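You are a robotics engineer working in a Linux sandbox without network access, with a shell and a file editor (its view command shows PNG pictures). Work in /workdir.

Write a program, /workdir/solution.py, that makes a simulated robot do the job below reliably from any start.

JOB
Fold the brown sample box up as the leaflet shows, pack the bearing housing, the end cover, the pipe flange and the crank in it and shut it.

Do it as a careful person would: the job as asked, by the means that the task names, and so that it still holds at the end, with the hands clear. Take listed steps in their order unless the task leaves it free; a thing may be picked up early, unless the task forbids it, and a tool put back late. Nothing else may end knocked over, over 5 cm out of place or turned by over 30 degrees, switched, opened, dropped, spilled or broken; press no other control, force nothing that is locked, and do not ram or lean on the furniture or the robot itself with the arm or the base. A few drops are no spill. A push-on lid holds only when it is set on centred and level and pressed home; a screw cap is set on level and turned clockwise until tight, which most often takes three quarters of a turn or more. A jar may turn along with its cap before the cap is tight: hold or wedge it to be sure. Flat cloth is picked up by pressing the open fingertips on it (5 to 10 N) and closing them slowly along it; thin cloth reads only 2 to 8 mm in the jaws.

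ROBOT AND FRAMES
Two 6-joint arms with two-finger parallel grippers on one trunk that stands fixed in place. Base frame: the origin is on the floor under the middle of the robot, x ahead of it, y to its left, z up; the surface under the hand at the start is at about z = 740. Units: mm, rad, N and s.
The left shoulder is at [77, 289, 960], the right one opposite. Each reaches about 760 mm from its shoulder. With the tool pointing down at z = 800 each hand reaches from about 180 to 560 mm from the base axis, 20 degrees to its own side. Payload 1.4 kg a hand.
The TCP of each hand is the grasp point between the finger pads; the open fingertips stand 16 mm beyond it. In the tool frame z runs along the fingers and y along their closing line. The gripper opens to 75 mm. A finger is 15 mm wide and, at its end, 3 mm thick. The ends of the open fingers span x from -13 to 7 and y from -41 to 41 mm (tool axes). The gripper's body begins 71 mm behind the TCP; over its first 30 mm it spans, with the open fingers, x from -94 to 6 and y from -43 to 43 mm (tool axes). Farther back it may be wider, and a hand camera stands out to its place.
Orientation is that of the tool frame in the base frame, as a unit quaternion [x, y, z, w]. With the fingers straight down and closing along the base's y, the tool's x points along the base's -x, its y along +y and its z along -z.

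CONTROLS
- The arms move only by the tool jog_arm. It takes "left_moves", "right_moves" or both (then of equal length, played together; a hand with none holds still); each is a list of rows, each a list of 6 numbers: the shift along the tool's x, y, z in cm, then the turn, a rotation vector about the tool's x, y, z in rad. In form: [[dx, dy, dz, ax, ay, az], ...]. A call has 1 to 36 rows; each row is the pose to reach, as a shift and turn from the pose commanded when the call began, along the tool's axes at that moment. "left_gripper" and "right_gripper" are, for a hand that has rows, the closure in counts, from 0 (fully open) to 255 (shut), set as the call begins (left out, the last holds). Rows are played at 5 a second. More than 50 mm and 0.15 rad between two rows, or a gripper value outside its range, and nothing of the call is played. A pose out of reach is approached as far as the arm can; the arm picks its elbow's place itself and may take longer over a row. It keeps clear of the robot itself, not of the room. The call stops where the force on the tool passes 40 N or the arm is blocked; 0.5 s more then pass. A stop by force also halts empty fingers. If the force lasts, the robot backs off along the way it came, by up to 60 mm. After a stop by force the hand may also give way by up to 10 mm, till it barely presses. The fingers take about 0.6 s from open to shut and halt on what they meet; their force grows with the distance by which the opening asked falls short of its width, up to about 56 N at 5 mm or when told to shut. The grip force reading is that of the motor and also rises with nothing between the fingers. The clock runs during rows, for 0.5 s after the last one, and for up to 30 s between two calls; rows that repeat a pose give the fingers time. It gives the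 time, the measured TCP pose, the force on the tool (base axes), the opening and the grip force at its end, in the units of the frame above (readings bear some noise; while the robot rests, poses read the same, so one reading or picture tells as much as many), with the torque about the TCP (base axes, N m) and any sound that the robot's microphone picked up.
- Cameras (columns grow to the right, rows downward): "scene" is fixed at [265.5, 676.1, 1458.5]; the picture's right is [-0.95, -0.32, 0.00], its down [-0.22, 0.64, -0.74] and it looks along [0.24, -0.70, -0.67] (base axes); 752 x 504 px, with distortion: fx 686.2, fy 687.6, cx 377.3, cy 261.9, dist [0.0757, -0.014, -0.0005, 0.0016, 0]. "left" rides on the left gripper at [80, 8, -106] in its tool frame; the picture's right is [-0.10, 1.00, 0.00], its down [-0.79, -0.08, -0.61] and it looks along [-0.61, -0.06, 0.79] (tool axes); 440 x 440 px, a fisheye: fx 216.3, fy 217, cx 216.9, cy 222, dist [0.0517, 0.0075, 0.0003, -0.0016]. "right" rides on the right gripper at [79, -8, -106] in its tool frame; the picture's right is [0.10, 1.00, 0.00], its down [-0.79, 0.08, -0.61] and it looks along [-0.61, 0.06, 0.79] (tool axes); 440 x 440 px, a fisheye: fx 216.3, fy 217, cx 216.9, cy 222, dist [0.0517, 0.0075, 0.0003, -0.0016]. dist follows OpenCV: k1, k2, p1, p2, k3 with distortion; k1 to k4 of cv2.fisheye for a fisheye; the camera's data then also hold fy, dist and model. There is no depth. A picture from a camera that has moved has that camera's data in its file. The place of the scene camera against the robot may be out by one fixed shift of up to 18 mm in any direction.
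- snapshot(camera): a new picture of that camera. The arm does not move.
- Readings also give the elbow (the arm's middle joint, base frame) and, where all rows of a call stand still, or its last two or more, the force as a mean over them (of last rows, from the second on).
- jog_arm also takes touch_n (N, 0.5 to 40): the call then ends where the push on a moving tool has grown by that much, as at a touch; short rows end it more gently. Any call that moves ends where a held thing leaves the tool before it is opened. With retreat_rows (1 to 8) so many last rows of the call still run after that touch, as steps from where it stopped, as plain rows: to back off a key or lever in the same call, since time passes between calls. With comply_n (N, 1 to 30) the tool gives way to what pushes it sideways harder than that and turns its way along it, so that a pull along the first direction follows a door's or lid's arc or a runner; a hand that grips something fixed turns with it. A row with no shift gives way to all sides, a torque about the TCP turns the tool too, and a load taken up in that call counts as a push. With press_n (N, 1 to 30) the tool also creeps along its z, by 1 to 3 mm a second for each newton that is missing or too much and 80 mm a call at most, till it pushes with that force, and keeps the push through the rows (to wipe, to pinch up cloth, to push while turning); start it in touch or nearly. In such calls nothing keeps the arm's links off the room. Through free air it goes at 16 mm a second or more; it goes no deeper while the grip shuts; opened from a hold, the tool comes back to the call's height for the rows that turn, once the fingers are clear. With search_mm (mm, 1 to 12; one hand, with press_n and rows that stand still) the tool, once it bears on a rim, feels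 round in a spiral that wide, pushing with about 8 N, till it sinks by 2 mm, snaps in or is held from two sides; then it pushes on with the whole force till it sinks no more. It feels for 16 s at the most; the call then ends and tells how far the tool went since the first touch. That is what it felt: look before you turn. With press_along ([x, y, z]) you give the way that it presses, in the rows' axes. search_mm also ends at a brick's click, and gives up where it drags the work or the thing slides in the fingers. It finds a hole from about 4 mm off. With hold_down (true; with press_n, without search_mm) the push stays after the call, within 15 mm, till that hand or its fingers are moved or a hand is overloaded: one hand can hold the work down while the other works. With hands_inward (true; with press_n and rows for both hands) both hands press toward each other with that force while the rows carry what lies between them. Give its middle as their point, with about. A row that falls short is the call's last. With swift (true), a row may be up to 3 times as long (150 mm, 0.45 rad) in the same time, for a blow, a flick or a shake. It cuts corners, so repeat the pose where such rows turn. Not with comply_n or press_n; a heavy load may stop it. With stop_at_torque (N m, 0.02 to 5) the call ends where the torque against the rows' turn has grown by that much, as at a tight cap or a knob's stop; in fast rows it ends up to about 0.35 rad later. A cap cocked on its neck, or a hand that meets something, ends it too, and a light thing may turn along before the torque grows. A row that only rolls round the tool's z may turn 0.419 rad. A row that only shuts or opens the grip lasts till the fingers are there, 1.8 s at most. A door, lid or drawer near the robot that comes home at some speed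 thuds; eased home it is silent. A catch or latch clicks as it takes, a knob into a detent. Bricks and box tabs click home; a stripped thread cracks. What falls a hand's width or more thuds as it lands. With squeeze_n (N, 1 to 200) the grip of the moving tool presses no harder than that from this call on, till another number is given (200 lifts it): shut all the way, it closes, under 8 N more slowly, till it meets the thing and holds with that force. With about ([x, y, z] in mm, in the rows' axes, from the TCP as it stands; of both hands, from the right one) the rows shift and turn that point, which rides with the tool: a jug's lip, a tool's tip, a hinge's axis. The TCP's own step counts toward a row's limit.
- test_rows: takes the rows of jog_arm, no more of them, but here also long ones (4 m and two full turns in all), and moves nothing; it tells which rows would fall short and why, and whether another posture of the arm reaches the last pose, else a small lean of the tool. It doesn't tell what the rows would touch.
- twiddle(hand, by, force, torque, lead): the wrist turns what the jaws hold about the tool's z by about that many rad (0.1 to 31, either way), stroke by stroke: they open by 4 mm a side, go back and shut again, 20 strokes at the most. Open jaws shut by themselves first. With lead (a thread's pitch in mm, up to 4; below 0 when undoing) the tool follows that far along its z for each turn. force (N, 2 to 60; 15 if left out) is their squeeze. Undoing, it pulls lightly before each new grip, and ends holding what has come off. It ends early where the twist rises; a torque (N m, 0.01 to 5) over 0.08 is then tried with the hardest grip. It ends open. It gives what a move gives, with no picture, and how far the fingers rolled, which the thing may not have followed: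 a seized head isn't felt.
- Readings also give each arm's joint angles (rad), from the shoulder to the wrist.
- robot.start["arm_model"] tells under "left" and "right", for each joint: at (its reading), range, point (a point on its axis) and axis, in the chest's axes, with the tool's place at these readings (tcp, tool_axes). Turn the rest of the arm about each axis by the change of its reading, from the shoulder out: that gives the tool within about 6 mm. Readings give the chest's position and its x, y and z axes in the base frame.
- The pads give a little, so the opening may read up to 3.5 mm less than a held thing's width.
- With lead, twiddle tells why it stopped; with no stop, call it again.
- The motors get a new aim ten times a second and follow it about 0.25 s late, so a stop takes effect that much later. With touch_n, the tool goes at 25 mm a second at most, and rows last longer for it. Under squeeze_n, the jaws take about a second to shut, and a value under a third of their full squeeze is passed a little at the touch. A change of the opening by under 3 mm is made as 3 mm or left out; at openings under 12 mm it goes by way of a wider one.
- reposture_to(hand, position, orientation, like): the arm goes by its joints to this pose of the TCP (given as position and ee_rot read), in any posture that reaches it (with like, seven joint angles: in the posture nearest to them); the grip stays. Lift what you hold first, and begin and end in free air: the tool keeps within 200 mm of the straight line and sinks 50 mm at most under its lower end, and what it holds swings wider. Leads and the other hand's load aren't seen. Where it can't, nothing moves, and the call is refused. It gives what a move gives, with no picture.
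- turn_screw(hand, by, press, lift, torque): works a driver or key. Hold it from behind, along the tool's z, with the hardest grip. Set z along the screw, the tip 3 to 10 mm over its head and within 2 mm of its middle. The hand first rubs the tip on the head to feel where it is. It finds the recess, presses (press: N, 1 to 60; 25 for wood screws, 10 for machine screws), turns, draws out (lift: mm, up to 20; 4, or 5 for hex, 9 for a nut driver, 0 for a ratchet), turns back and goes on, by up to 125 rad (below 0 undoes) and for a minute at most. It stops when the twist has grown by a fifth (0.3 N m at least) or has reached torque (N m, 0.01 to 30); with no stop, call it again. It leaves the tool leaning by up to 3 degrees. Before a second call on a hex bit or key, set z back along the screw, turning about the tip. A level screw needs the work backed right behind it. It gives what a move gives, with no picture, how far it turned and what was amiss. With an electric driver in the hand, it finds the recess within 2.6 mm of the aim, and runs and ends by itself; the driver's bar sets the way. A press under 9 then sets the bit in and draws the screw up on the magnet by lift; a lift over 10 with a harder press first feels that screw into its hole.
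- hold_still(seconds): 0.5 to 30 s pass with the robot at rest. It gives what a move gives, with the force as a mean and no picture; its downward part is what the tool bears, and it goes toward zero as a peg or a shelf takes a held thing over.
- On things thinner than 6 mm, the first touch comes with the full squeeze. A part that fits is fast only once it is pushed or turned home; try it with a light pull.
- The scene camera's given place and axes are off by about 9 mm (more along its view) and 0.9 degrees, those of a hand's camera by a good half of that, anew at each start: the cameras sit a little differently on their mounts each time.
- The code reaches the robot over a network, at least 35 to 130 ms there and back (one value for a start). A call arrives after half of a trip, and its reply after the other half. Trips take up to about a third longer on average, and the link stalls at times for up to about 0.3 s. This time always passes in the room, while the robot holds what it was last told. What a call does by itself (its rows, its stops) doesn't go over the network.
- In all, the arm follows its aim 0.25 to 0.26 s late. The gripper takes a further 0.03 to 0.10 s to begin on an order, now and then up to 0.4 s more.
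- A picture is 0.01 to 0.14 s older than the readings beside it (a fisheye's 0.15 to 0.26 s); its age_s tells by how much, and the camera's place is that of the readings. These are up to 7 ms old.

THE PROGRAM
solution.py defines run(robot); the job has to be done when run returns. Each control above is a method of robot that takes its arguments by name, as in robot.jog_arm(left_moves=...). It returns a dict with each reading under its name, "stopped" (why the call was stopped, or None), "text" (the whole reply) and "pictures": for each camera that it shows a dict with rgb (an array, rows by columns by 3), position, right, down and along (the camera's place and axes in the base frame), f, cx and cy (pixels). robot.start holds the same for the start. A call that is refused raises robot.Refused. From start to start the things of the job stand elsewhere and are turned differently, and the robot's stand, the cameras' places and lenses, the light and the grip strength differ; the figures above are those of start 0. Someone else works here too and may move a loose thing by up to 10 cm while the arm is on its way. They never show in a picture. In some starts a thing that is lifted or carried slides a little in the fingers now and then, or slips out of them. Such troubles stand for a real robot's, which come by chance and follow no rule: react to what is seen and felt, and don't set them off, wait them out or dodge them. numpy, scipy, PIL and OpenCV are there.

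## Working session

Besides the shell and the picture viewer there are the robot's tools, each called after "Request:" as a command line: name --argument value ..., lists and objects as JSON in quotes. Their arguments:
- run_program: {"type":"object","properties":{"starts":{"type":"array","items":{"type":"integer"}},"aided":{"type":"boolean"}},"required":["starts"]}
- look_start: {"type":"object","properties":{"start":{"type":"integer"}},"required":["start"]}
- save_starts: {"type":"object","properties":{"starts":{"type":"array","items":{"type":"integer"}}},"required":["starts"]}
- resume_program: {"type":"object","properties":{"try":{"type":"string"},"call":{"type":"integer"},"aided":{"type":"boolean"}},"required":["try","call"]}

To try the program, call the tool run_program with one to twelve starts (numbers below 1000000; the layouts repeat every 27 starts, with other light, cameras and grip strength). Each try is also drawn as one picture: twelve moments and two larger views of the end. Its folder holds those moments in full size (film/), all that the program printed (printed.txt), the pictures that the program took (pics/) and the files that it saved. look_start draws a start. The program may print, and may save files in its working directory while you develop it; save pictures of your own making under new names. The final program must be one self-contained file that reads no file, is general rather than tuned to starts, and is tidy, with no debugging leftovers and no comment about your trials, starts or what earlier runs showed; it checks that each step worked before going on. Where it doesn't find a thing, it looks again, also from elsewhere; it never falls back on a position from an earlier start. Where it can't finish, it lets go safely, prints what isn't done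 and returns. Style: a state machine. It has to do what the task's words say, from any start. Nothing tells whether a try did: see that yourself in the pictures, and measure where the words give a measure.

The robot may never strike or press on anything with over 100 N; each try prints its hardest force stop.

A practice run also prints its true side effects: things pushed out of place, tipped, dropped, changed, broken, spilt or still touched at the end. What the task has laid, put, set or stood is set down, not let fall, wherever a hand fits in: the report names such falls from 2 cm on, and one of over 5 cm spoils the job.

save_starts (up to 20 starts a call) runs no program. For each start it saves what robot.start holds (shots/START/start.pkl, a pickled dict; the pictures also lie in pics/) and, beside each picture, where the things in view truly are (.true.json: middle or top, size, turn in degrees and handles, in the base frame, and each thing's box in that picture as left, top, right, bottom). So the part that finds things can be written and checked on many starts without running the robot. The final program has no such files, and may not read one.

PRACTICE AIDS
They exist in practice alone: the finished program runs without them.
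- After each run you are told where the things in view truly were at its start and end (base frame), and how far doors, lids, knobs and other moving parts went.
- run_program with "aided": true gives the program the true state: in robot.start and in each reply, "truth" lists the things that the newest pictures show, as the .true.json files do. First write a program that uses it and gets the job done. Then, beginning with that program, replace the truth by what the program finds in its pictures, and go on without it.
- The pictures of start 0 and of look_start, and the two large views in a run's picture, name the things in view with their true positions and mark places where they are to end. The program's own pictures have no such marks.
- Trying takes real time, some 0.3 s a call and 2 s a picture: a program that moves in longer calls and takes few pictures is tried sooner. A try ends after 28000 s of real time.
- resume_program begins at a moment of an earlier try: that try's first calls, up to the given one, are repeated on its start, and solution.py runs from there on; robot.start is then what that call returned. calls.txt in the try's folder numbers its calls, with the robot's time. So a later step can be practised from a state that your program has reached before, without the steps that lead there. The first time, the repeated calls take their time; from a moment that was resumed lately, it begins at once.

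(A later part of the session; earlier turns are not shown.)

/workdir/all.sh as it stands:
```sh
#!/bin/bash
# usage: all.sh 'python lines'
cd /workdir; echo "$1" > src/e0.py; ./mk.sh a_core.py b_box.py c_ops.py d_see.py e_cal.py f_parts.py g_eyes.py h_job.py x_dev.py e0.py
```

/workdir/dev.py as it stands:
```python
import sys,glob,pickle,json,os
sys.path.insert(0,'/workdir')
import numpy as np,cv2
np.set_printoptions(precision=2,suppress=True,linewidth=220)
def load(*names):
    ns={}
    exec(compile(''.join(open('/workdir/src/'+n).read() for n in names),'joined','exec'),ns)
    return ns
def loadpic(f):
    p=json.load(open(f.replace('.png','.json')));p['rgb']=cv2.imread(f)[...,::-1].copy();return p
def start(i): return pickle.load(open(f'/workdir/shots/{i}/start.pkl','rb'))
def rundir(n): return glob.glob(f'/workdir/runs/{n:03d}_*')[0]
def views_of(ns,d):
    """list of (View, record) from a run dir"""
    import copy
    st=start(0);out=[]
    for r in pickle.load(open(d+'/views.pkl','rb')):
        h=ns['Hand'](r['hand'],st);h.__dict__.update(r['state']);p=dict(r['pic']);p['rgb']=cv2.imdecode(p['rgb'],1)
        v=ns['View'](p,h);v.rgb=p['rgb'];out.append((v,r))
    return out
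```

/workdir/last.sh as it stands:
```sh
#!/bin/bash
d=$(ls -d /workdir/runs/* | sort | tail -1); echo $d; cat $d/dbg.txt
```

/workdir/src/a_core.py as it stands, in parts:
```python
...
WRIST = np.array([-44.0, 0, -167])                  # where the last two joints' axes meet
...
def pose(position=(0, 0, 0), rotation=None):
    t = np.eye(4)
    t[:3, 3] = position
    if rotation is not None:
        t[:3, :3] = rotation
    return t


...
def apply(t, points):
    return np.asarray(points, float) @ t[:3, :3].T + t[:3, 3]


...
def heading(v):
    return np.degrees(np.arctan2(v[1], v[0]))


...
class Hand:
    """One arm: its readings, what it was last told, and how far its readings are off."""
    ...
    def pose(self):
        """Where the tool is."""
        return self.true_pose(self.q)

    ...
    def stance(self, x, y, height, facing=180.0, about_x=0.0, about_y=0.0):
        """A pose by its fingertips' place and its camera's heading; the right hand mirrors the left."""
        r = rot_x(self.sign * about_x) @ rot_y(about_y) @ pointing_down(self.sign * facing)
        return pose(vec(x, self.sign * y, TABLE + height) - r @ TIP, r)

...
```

```bash
cd /workdir && ls src/*.txt; grep -n "ear" src/*.txt | head -40; sed -n '/def tuck_ear/,/^    def [a-su-z]/p' src/c_ops_r52.txt | head -60; sed -n 1,200p runs/055_start10/dbg.txt | grep -v "measure wide" | cut -c1-160 | sed -n 1,110p
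```

```text
src/c_ops_r52.txt
src/e1_r52.txt
src/c_ops_r52.txt:149:    def tuck_ear(self, hand, name, peak=140.0):
src/c_ops_r52.txt:150:        """Sweeps an ear of a raised side in with the shut, upright fingers."""
src/c_ops_r52.txt:174:        REP(hand, 'ear', TIP, stations[-1][0])
src/c_ops_r52.txt:177:        REP(hand, 'ear done')
src/e1_r52.txt:27:    pack(g,f,L,'bearing housing',(42,28),fix=150);pack(g,f,L,'end cover',(42,-28),sym=90)
    def tuck_ear(self, hand, name, peak=140.0):
        """Sweeps an ear of a raised side in with the shut, upright fingers."""
        box = self.box
        angles = np.arange(box.angles[name] - 18, peak + 2, 5)
        leaves = [box.bent({name: a}).leaf(name) for a in angles]
        top = np.sign(leaves[0][2, 1])
        final = heading(leaves[-1][:, 2])

        def path(facing):
            r = pointing_down(facing)
            stations = []
            for leaf, angle in zip(leaves, angles):
                normal = unit(leaf[:3, 2] * (1, 1, 0))
                seen = r.T @ normal
                bulk = max(7 * seen[0], -14 * seen[0]) + 6 * abs(seen[1])
                point = apply(leaf, (-32, 16 * top, -CARD / 2)) - bulk * normal - (0, 0, 15)
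                stations.append((pose(point - r @ TIP, r), normal * crease_moment(angle - box.angles[name])))
            return stations

        stations = max((path(final + turned) for turned in (0, 90, -90)),
                       key=lambda p: min(0.3, hand.ease([t for t, _ in p[::-7]])))
        self.rig.travel({hand: shifted(stations[0][0], (0, 0, 35))}, grip={hand: 0}, height=70)
        self.rig.move({hand: stations[0][0]}, step=12)
        done = self.follow(hand, stations, TIP, stride=10, most=3)
        self.rig.call("hold_still", seconds=4)
        REP(hand, 'ear', TIP, stations[-1][0])
        back = [t for t, _ in stations[max(done - 15, 0):done:3]][::-1]
        self.rig.move({hand: back + [shifted(back[-1], (0, 0, 35))]}, step=15)
        REP(hand, 'ear done')

    def roll_in(self, hand, along=0.0):
0 t=0 survey #1
    rough (296,10,-102.7) 
   cal 14 1.8907715481294078
   touch [ 0.4 -0.9 -0.5] [-0.   0.1 -4.8]
   touch [0.3 0.8 0.9] [-0.   0.  -5.3]
    cal (279,16,-102.6)  limit 660.0
    true (296,13,-102.7) 
47 t=91 clear #1
    part pipe flange far [ 249.  -212.5] close (array([ 247.5, -212.5]), 105) true ([265.0, -215.0, 752.0], 106.0)
   grasp pipe flange 24.8
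60 t=117 clear #2
    part crank far [ 340.8 -230. ] close (array([ 340.8, -231.5]), -45) true ([358.0, -235.0, 751.0], -43.0)
   grasp crank 0.0
  TROUBLE clear the crank isn't in the fingers
69 t=133 clear #3
    part bearing housing far [303.5 207.8] close (array([302. , 207.8]), 15) true ([321.0, 202.0, 751.0], 97.0)
   grasp bearing housing 30.4
82 t=157 clear #4
    part crank far [ 386.  -304.5] close (array([ 386.5, -307.2]), -30) true ([403.0, -310.0, 751.0], -36.0)
   grasp crank 24.8
92 t=177 clear #5
    part end cover far [496.8 145. ] close (array([501.2, 146.8]), 30) true ([512.0, 142.0, 751.0], -148.0)
   grasp end cover 32.2
102 t=196 clear #6
102 t=196 lay_out #1
    seen (278,17,-102.5) 
    true (296,13,-102.8) 
    OFF {} [17.8  0.3]
    FIXED ALL
   drag 13 [array([373.6,  80. ]), array([373.6, -90. ])]
107 t=209 lay_out #2
    seen (314,7,-96.3) 
    true (330,4,-96.2) 
    OFF {} [17.2  0.1]
    FIXED ALL
   drag 13 [array([350.4,  86.9]), array([350.4, -83.1])]
112 t=219 lay_out #3
    seen (319,4,-93.7) FL-2
    true (336,1,-93.5) 
    OFF {} [17.4  0.2]
    FIXED ALL
115 t=221 sides #1
   > lift left left side
      120 l pinched [-117.1  -29.6   -3.3] F [ -2.3  -0.  -19.5] w 46.2
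      122 l rolled [-98.8 -27.    3. ] F [ -1.7   0.5 -14.8] w 9.0
124 t=237 sides #2
    seen (320,7,-94.2) LS2
    true (336,4,-94.1) LS3
    OFF {} [16.5  0. ]
    FIXED ALL
   > lift left left side
      132 l pinched [-116.   -29.1   -3.4] F [ -2.4   0.  -19.2] w 46.8
      134 l rolled [-99.1 -26.5   2.9] F [ -1.7   0.6 -14.6] w 8.6
136 t=255 sides #3
    seen (320,9,-94.4) LS16
    true (336,5,-94.5) LS16
    OFF {} [17.2  0.1]
    FIXED ALL
   > sweep left left side
      148 l follow 41/41 extra -0.1 [-74.7   0.4  22.9] F [ 4.  -0.3 -4.4] w 24.0
      153 l peak [157.] [-66.4  -0.6   7.7] F [  6.   -0.2 -19.3] w 23.6
156 t=288 sides #4
    seen (319,7,-94.3) LS82 LF-41 LB-41
    true (336,5,-94.1) LS82 LF-41 LB-41
    OFF {} [17.   0.2]
    FIXED ALL
   > lift right right side
      164 r pinched [115.2 -30.5  -1.4] F [  2.2   0.1 -20.5] w 43.8
      166 r rolled [100.7 -27.9   4.5] F [  1.3   0.5 -15.7] w 10.0
168 t=308 sides #5
    seen (319,6,-93.9) LS82 RS14 LF-41 LB-42
    true (336,4,-94.1) LS82 RS12 LF-40 LB-41
    OFF {} [17.   0.2]
    FIXED ALL
   > lift right right side
      176 r pinched [114.2 -29.8  -1.1] F [  2.    0.1 -20.8] w 42.8
      178 r rolled [107.7 -28.8  11.3] F [  1.1   0.2 -17.5] w 34.8
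180 t=326 sides #6
    seen (320,9,-94.0) LS82 RS19 LF-40 LB-42
    true (337,5,-94.1) LS82 RS22 LF-40 LB-41
    OFF {} [16.8  0.1]
    FIXED ALL
   > sweep right right side
      193 r follow 39/39 extra 0.6 [73.5  1.1 22. ] F [-4.1 -0.2 -4.8] w 24.0
      198 r peak [157.] [66.7  0.1  9.2] F [ -6.2  -0.1 -20.2] w 23.6
201 t=361 sides #7
    seen (320,9,-94.2) LS83 RS81 LF-40 RF-38 LB-42 RB-39 F-2
    true (337,5,-94.1) LS82 RS81 LF-40 RF-39 LB-41 RB-40
    OFF {} [17.3  0. ]
    FIXED ALL
204 t=363 ears #1
   > tuck_ear left left front ear
  TROUBLE ears row 5 (row 5: the arm would meet the robot's body; short by 14.0 mm and 0.017 rad)
211 t=380 ears #2
    seen (320,8,-94.1) LS83 RS81 LF-37 RF-38 LB-41 RB-39 F-2
    true (337,5,-94.0) LS82 RS81 LF-37 RF-39 LB-41 RB-40
    OFF {} [16.9  0.2]
    FIXED ALL
   > tuck_ear left left front ear
  TROUBLE ears row 4 (row 4: the arm would meet the robot's body; short by 5.0 mm and 0.0 rad)
221 t=402 ears #3
    seen (319,8,-93.8) LS83 RS81 LF-36 RF-38 LB-41 RB-39 F-2
    true (337,5,-93.7) LS82 RS81 LF-36 RF-39 LB-41 RB-40
    OFF {} [17.5  0.2]
    FIXED ALL
   > tuck_ear left left front ear
  TROUBLE ears row 4 (row 4: the arm would meet the robot's body; short by 5.0 mm and 0.0 rad)
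231 t=423 ears #4
    seen (319,8,-93.4) LS82 RS81 LF-36 RF-38 LB-41 RB-39 F-2
    true (336,4,-93.5) LS82 RS81 LF-36 RF-39 LB-41 RB-40
```

```bash
cd /workdir && cat > t_body.py <<'EOF'
from dev import *
ns=load('a_core.py');globals().update({k:v for k,v in ns.items() if not k.startswith('__')})
from scipy.spatial.transform import Rotation
for f in sorted(glob.glob('runs/*/log.pkl')):
    L=pickle.load(open(f,'rb'));k=0
    for i,l in enumerate(L):
        r=l['r']
        for key in r:
            if 'out of reach' in key and "body" in str(r[key]) and k<3:
                k+=1
                for h in('left','right'):
                    if h+'_moves' in l['args']:
                        T=pose(r[h+'_position'],Rotation.from_quat(r[h+'_ee_rot']).as_matrix())
                        print(f[5:16],i,key,h,T[:3,3],'facing',round(heading(T[:,0])),'cam',apply(T,(80,8*(1 if h=='left' else -1),-106)),'wrist',apply(T,WRIST),r[key][-50:])
EOF
python3 t_body.py; for s in 0 11; do head -12 runs/055_start$s/dbg.txt; done
```

```text
055_start10 206 left hand out of reach, approached as far as the arm can left [260.4 121.1 780.8] facing 43 cam [321.92 180.5  882.71] wrist [225.18 107.23 949.3 ]  the robot's body; short by 14.0 mm and 0.017 rad)
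055_start10 216 left hand out of reach, approached as far as the arm can left [258.1 120.2 781.3] facing 46 cam [317.35 182.66 882.73] wrist [224.59 105.04 950.04] eet the robot's body; short by 5.0 mm and 0.0 rad)
055_start10 226 left hand out of reach, approached as far as the arm can left [257.3 119.1 780.3] facing 47 cam [315.64 183.41 881.1 ] wrist [225.15 103.9  949.3 ] eet the robot's body; short by 5.0 mm and 0.0 rad)
0 t=0 survey #1
    rough (492,-29,-13.9) 
   cal 17 2.1500905820678353
  TROUBLE survey the left hand can't get to [439. -17. 779.]
45 t=78 survey #2
    rough (497,-28,-11.7) 
   cal 17 2.0334662441422156
  TROUBLE survey the left hand can't get to [438. -16. 779.]
90 t=154 survey #3
    rough (497,-30,-12.1) 
   cal 17 1.69430024577313
  TROUBLE survey the left hand can't get to [437. -16. 779.]
0 t=0 survey #1
    rough (526,-32,129.3) 
   cal 17 2.3389629195273223
  TROUBLE survey the left hand can't get to [427. -39. 779.]
45 t=78 survey #2
    rough (527,-38,128.0) 
   cal 17 1.944632421644726
  TROUBLE survey the left hand can't get to [427. -40. 779.]
90 t=155 survey #3
    rough (527,-38,127.8) 
   cal 17 1.8681179741769822
  TROUBLE survey the left hand can't get to [427. -40. 779.]
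```

View /workdir/runs/055_start10/film.png

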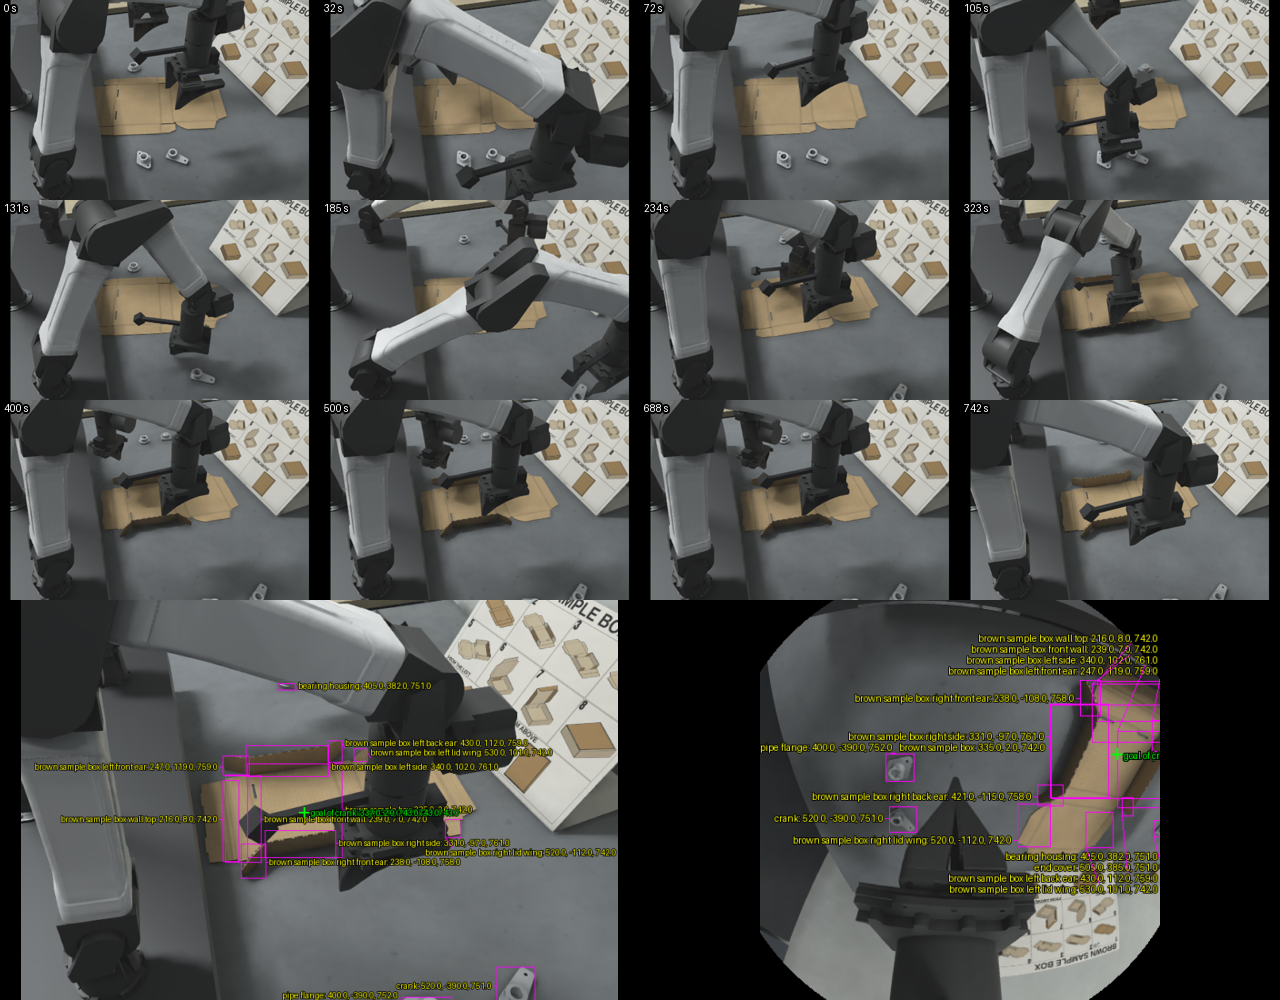

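```bash
cd /workdir && ./all.sh "
def main(j):
    g=j.rig;h=g.left;R=[]
    g.reposture(g.right,g.right.stance(310,-420*-1,160));g.reposture(h,h.stance(330,200,120))
    for z in (5,30,70,120):
      for y in (60,200,380):
        for fc in range(30,330,30):
          for lean in ((0,) if z!=30 else (0,25,-25)):
            xs=np.arange(325,150,-5)
            if h.ease([h.stance(325,y,z,fc,0,lean)])<0.02: continue
            xs=[x for x in xs if h.ease([h.stance(x,y,z,fc,0,lean)])>0.02]
            st=[inverse(h.sent)@h.stance(x,y,z,fc,0,lean) for x in xs]
            r=g.robot.test_rows(left_moves=[np.r_[s[:3,3]/10,log_rot(s[:3,:3])].tolist() for s in st])
            R.append((z,y,fc,lean,xs,r['text']))
            if len(R)<4: P(r)
    pickle.dump(R,open('R.pkl','wb'))
MODE['main']=main
"
```

```text
(no output)
```

Request:
run_program --starts '[3]'

```text
start 3: the program ran to its end; ended at 27 s after 147 calls; force stops 0; side effects: none; picture: runs/056_start3/film.png
truly, at the start (base frame, mm): brown sample box middle [411.0, -25.0, 741.0], turned -83.0 degrees; bearing housing middle [277.0, 190.0, 751.0], turned -87.0 degrees; brown sample box inside top [413.0, -25.0, 743.0], turned -83.0 degrees; end cover middle [433.0, 278.0, 751.0], turned 3.0 degrees; pipe flange middle [459.0, -294.0, 752.0], turned -11.0 degrees; crank middle [296.0, -242.0, 751.0], turned 163.0 degrees; brown sample box right front ear middle [330.0, -153.0, 741.0], turned to 0.0 degrees (shut 90.0, open 0.0); brown sample box wall top middle [293.0, -40.0, 741.0], turned to 0.0 degrees (shut 90.0, open 0.0); brown sample box inner wall middle [271.0, -43.0, 741.0], turned to 0.0 degrees (shut 90.0, open 0.0); brown sample box front wall middle [316.0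, -38.0, 741.0], turned to -0.0 degrees (shut 90.0, open 0.0); brown sample box right side middle [426.0, -140.0, 741.0], turned to 0.0 degrees (shut 90.0, open 0.0); brown sample box left front ear middle [299.0, 77.0, 741.0], turned to 0.0 degrees (shut 90.0, open 0.0); brown sample box left side middle [396.0, 90.0, 741.0], turned to 0.0 degrees (shut 90.0, open 0.0); brown sample box right back ear middle [521.0, -127.0, 741.0], turned to 0.0 degrees (shut 90.0, open 0.0); brown sample box back wall middle [507.0, -12.0, 741.0], turned to -0.0 degrees (shut 90.0, open 0.0); brown sample box left back ear middle [491.0, 102.0, 741.0], turned to 0.0 degrees (shut 90.0, open 0.0)
truly, at the end (base frame, mm): brown sample box middle [411.0, -25.0, 741.0], turned -83.0 degrees; bearing housing middle [277.0, 190.0, 751.0], turned -87.0 degrees; brown sample box inside top [413.0, -25.0, 743.0], turned -83.0 degrees; end cover middle [433.0, 278.0, 751.0], turned 3.0 degrees; pipe flange middle [459.0, -294.0, 752.0], turned -11.0 degrees; crank middle [296.0, -242.0, 751.0], turned 163.0 degrees; brown sample box left side middle [396.0, 90.0, 741.0], turned to 0.0 degrees (shut 90.0, open 0.0); brown sample box left front ear middle [299.0, 77.0, 741.0], turned to 0.0 degrees (shut 90.0, open 0.0); brown sample box left back ear middle [491.0, 102.0, 741.0], turned to 0.0 degrees (shut 90.0, open 0.0); brown sample box front wall middle [316.0, -38.0, 741.0], turned to -0.0 degrees (shut 90.0, open 0.0); brown sample box wall top middle [293.0, -40.0, 741.0], turned to 0.0 degrees (shut 90.0, open 0.0); brown sample box inner wall middle [271.0, -43.0, 741.0], turned to 0.0 degrees (shut 90.0, open 0.0); brown sample box left lid wing middle [585.0, 105.0, 741.0],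 turned to 0.0 degrees (shut 90.0, open 0.0); brown sample box back wall middle [507.0, -12.0, 741.0], turned to -0.0 degrees (shut 90.0, open 0.0); brown sample box right front ear middle [330.0, -153.0, 741.0], turned to 0.0 degrees (shut 90.0, open 0.0); brown sample box right side middle [426.0, -140.0, 741.0], turned to 0.0 degrees (shut 90.0, open 0.0)
truly, parts that move: brown sample box right front ear turns from 90 (shut) to 0 (open) degrees: 0 at the start, 0 to 0 on the way, 0 at the end; brown sample box wall top turns from 90 (shut) to 0 (open) degrees: 0 at the start, 0 to 0 on the way, 0 at the end; brown sample box inner wall turns from 90 (shut) to 0 (open) degrees: 0 at the start, 0 to 0 on the way, 0 at the end; brown sample box front wall turns from 90 (shut) to 0 (open) degrees: -0 at the start, -0 to -0 on the way, -0 at the end; brown sample box right side turns from 90 (shut) to 0 (open) degrees: 0 at the start, 0 to 0 on the way, 0 at the end; brown sample box left front ear turns from 90 (shut) to 0 (open) degrees: 0 at the start, 0 to 0 on the way, 0 at the end; brown sample box left side turns from 90 (shut) to 0 (open) degrees: 0 at the start, 0 to 0 on the way, 0 at the end; brown sample box right back ear turns from 90 (shut) to 0 (open) degrees: 0 at the start, 0 to 0 on the way, 0 at the end
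```

```bash
cd /workdir && ./last.sh | cut -c1-700; python3 - <<'EOF'
import pickle,glob,re
R=pickle.load(open(sorted(glob.glob('runs/*/R.pkl'))[-1],'rb'))
for z,y,fc,lean,xs,t in R[::12]: print(z,y,fc,lean,xs[-1],t[:200].replace('\n',' '))
EOF
```

```text
/workdir/runs/056_start3
{'stopped': None, 'text': "left hand would fall short: row 12, 13, 14, 15, 16, 17, 18, 19, 20, 21, 22, 23, 24, 25, 26, 27, 28, 29, 30, 31, 32, 33, 34, 35 (row 12: the arm would meet the robot's body; short by 5.0 mm and 0.0 rad; no clear posture reaches the last pose from here)", 'left hand would fall short': "row 12, 13, 14, 15, 16, 17, 18, 19, 20, 21, 22, 23, 24, 25, 26, 27, 28, 29, 30, 31, 32, 33, 34, 35 (row 12: the arm would meet the robot's body; short by 5.0 mm and 0.0 rad; no clear posture reaches the last pose from here)", 'pictures': {}}
{'stopped': None, 'text': "left hand would fall short: row 14, 15, 16, 17, 18, 19, 20, 21, 22, 23, 24, 25, 26, 27, 28, 29, 30, 31, 32, 33, 34, 35 (row 14: the arm would meet the robot's body; short by 5.0 mm and 0.0 rad; no clear posture reaches the last pose from here)", 'left hand would fall short': "row 14, 15, 16, 17, 18, 19, 20, 21, 22, 23, 24, 25, 26, 27, 28, 29, 30, 31, 32, 33, 34, 35 (row 14: the arm would meet the robot's body; short by 5.0 mm and 0.0 rad; no clear posture reaches the last pose from here)", 'pictures': {}}
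{'stopped': None, 'text': "left hand would fall short: row 22, 23, 24, 25, 26, 27, 28, 29, 30, 31, 32, 33, 34, 35 (row 22: the arm would meet the robot's body; short by 7.0 mm and 0.0 rad; no clear posture reaches the last pose from here)", 'left hand would fall short': "row 22, 23, 24, 25, 26, 27, 28, 29, 30, 31, 32, 33, 34, 35 (row 22: the arm would meet the robot's body; short by 7.0 mm and 0.0 rad; no clear posture reaches the last pose from here)", 'pictures': {}}
END survey [0, 0, 0, 0, 0, 0, 0, 0, 0, 0, 0] calls 2 clock 2.5 real 84
5 60 30 0 155 left hand would fall short: row 12, 13, 14, 15, 16, 17, 18, 19, 20, 21, 22, 23, 24, 25, 26, 27, 28, 29, 30, 31, 32, 33, 34, 35 (row 12: the arm would meet the robot's body; short by 5.0 mm and 0.0 rad
5 200 180 0 155 left hand would fall short: row 29, 30, 31, 32, 33, 34, 35 (row 29: the arm would meet the robot's body; short by 6.0 mm and 0.0 rad; no clear posture reaches the last pose from here; it does with the
30 60 30 0 155 left hand would fall short: row 12, 13, 14, 15, 16, 17, 18, 19, 20, 21, 22, 23, 24, 25, 26, 27, 28, 29, 30, 31, 32, 33, 34, 35 (row 12: the arm would meet the robot's body; short by 5.0 mm and 0.0 rad
30 60 150 0 155 left hand would fall short: row 27, 28, 29, 30, 31, 32, 33, 34, 35 (row 27: the arm would meet the robot's body; short by 6.0 mm and 0.0 rad; no clear posture reaches the last pose from here)
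30 200 30 -25 155 left hand would fall short: row 7, 8, 9, 10, 11, 12, 13, 14, 15, 16, 17, 18, 19, 20, 21, 22, 23, 24, 25, 26, 27, 28, 29, 30, 31, 32, 33, 34, 35 (row 7: the arm would meet the robot's body; short by 6.
30 200 150 -25 155 left hand would fall short: row 7, 8, 9, 10, 11, 12, 13, 14, 15, 16, 17, 18, 19, 20, 21, 22, 23, 24, 25, 26, 27, 28, 29, 30, 31, 32, 33, 34, 35 (row 7: the arm would meet the robot's body; short by 7.
30 200 270 -25 255 every row is in reach
30 380 180 -25 165 left hand would fall short: row 4, 5, 6, 7, 8, 9, 10, 11, 12, 13, 14, 15, 16, 17, 18, 19, 20, 21, 22, 23, 24, 25, 26, 27, 28, 29, 30, 31, 32, 33 (row 4: the arm would meet the robot's body; short by 5
30 380 300 -25 155 left hand would fall short: row 10, 11, 12, 13, 14, 15, 16, 17, 18, 19, 20, 21, 22, 23, 24, 25, 26, 27, 28, 29, 30, 31, 32, 33, 34, 35 (row 10: the arm would meet the robot's body; short by 7.0 mm and
70 200 150 0 155 left hand would fall short: row 28, 29, 30, 31, 32, 33, 34, 35 (row 28: the arm would meet the robot's body; short by 6.0 mm and 0.0 rad; no clear posture reaches the last pose from here)
70 380 300 0 155 left hand would fall short: row 20, 21, 22, 23, 24, 25, 26, 27, 28, 29, 30, 31, 32, 33, 34, 35 (row 20: the arm would meet the robot's body; short by 5.0 mm and 0.0 rad; no clear posture reaches the l
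120 200 150 0 155 left hand would fall short: row 30, 31, 32, 33, 34, 35 (row 30: the arm would meet the robot's body; short by 5.0 mm and 0.0 rad; no clear posture reaches the last pose from here)
120 380 300 0 155 left hand would fall short: row 34, 35 (row 34: the arm would meet the robot's body; short by 3.0 mm and 0.0 rad; no clear posture reaches the last pose from here; it does with the tool turned by [-0.
```

```bash
cd /workdir && cat > t_body.py <<'EOF'
from dev import *
import re
ns=load('a_core.py');globals().update({k:v for k,v in ns.items() if not k.startswith('__')})
R=pickle.load(open('runs/056_start3/R.pkl','rb'));h=Hand('left',start(3))
from collections import defaultdict
D=defaultdict(list)
for z,y,fc,lean,xs,t in R:
    m=re.search(r'\(row (\d+): ([^;]*);',t)
    if m and 'body' in m[2]:
        x=xs[int(m[1])-1]+5;T=h.stance(x,y,z,fc,0,lean)
        body=min(apply(T,[(-94,s*43,zz) for s in(1,-1) for zz in(-71,-101)]),key=lambda p:p[0])
        D[z,y,lean].append(f'{fc}:{x} c{apply(T,(80,8,-106))[0]:.0f} b{body[0]:.0f} w{apply(T,WRIST)[0]:.0f}')
    else: D[z,y,lean].append(f'{fc}:<{xs[-1]}')
for k in D: print(k,' | '.join(D[k]))
EOF
python3 t_body.py
```

```text
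(5, 60, 0) 30:275 c348 b172 w237 | 60:265 c312 b181 w243 | 90:225 c233 b182 w225 | 120:220 c187 b230 w242 | 150:200 c135 b260 w238 | 180:170 c90 b264 w214 | 210:200 c127 b260 w238 | 240:220 c173 b230 w242
(5, 200, 0) 60:265 c312 b181 w243 | 90:225 c233 b182 w225 | 120:220 c187 b230 w242 | 150:200 c135 b260 w238 | 180:190 c110 b284 w234 | 210:200 c127 b260 w238 | 240:220 c173 b230 w242 | 270:225 c217 b182 w225
(5, 380, 0) 90:225 c233 b182 w225 | 120:220 c187 b230 w242 | 150:200 c135 b260 w238 | 180:190 c110 b284 w234 | 210:200 c127 b260 w238 | 240:220 c173 b230 w242 | 270:225 c217 b182 w225 | 300:265 c298 b181 w243
(30, 60, 0) 30:275 c348 b172 w237 | 60:265 c312 b181 w243 | 90:225 c233 b182 w225 | 120:220 c187 b230 w242 | 150:200 c135 b260 w238 | 180:170 c90 b264 w214 | 210:200 c127 b260 w238 | 240:220 c173 b230 w242
(30, 60, 25) 30:215 c333 b159 w258 | 60:210 c304 b170 w267 | 90:195 c254 b193 w272 | 120:195 c217 b241 w292 | 150:180 c172 b271 w292 | 180:160 c139 b282 w277 | 210:180 c165 b271 w292 | 240:195 c204 b241 w292
(30, 60, -25) 30:300 c315 b157 w188 | 60:290 c281 b164 w193 | 90:255 c211 b167 w178 | 120:250 c168 b209 w193 | 150:300 c189 b305 w257 | 180:315 c191 b351 w278 | 210:310 c192 b315 w267 | 240:270 c176 b229 w213
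(30, 200, -25) 30:300 c315 b157 w188 | 60:290 c281 b164 w193 | 90:255 c211 b167 w178 | 120:250 c168 b209 w193 | 150:300 c189 b305 w257 | 180:315 c191 b351 w278 | 210:310 c192 b315 w267 | 240:270 c176 b229 w213 | 270:<255
(30, 200, 0) 60:265 c312 b181 w243 | 90:225 c233 b182 w225 | 120:220 c187 b230 w242 | 150:200 c135 b260 w238 | 180:170 c90 b264 w214 | 210:200 c127 b260 w238 | 240:220 c173 b230 w242 | 270:225 c217 b182 w225
(30, 200, 25) 60:210 c304 b170 w267 | 90:195 c254 b193 w272 | 120:195 c217 b241 w292 | 150:180 c172 b271 w292 | 180:160 c139 b282 w277 | 210:180 c165 b271 w292 | 240:195 c204 b241 w292 | 270:195 c239 b193 w272
(30, 380, 0) 90:225 c233 b182 w225 | 120:220 c187 b230 w242 | 150:200 c135 b260 w238 | 180:170 c90 b264 w214 | 210:200 c127 b260 w238 | 240:220 c173 b230 w242 | 270:225 c217 b182 w225 | 300:265 c298 b181 w243
(30, 380, 25) 90:195 c254 b193 w272 | 120:195 c217 b241 w292 | 150:180 c172 b271 w292 | 180:160 c139 b282 w277 | 210:180 c165 b271 w292 | 240:195 c204 b241 w292 | 270:195 c239 b193 w272 | 300:210 c292 b170 w267
(30, 380, -25) 90:<265 | 120:250 c168 b209 w193 | 150:300 c189 b305 w257 | 180:315 c191 b351 w278 | 210:310 c192 b315 w267 | 240:270 c176 b229 w213 | 270:255 c196 b167 w178 | 300:285 c263 b159 w188
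(70, 60, 0) 30:230 c303 b127 w192 | 60:235 c282 b151 w213 | 90:215 c223 b172 w215 | 120:210 c177 b220 w232 | 150:195 c130 b255 w233 | 180:170 c90 b264 w214 | 210:195 c122 b255 w233 | 240:210 c163 b220 w232
(70, 200, 0) 60:235 c282 b151 w213 | 90:215 c223 b172 w215 | 120:210 c177 b220 w232 | 150:195 c130 b255 w233 | 180:170 c90 b264 w214 | 210:195 c122 b255 w233 | 240:210 c163 b220 w232 | 270:215 c207 b172 w215
(70, 380, 0) 90:215 c223 b172 w215 | 120:210 c177 b220 w232 | 150:195 c130 b255 w233 | 180:170 c90 b264 w214 | 210:210 c137 b270 w248 | 240:210 c163 b220 w232 | 270:215 c207 b172 w215 | 300:235 c268 b151 w213
(120, 60, 0) 30:160 c233 b57 w122 | 60:<155 | 90:<155 | 120:<155 | 150:<155 | 180:<155 | 210:<155 | 240:<170
(120, 200, 0) 60:<155 | 90:<155 | 120:165 c132 b175 w187 | 150:185 c120 b245 w223 | 180:<155 | 210:<155 | 240:<155 | 270:185 c177 b142 w185
(120, 380, 0) 90:190 c198 b147 w190 | 120:165 c132 b175 w187 | 150:<155 | 180:<155 | 210:200 c127 b260 w238 | 240:180 c133 b190 w202 | 270:<155 | 300:165 c198 b81 w143
```

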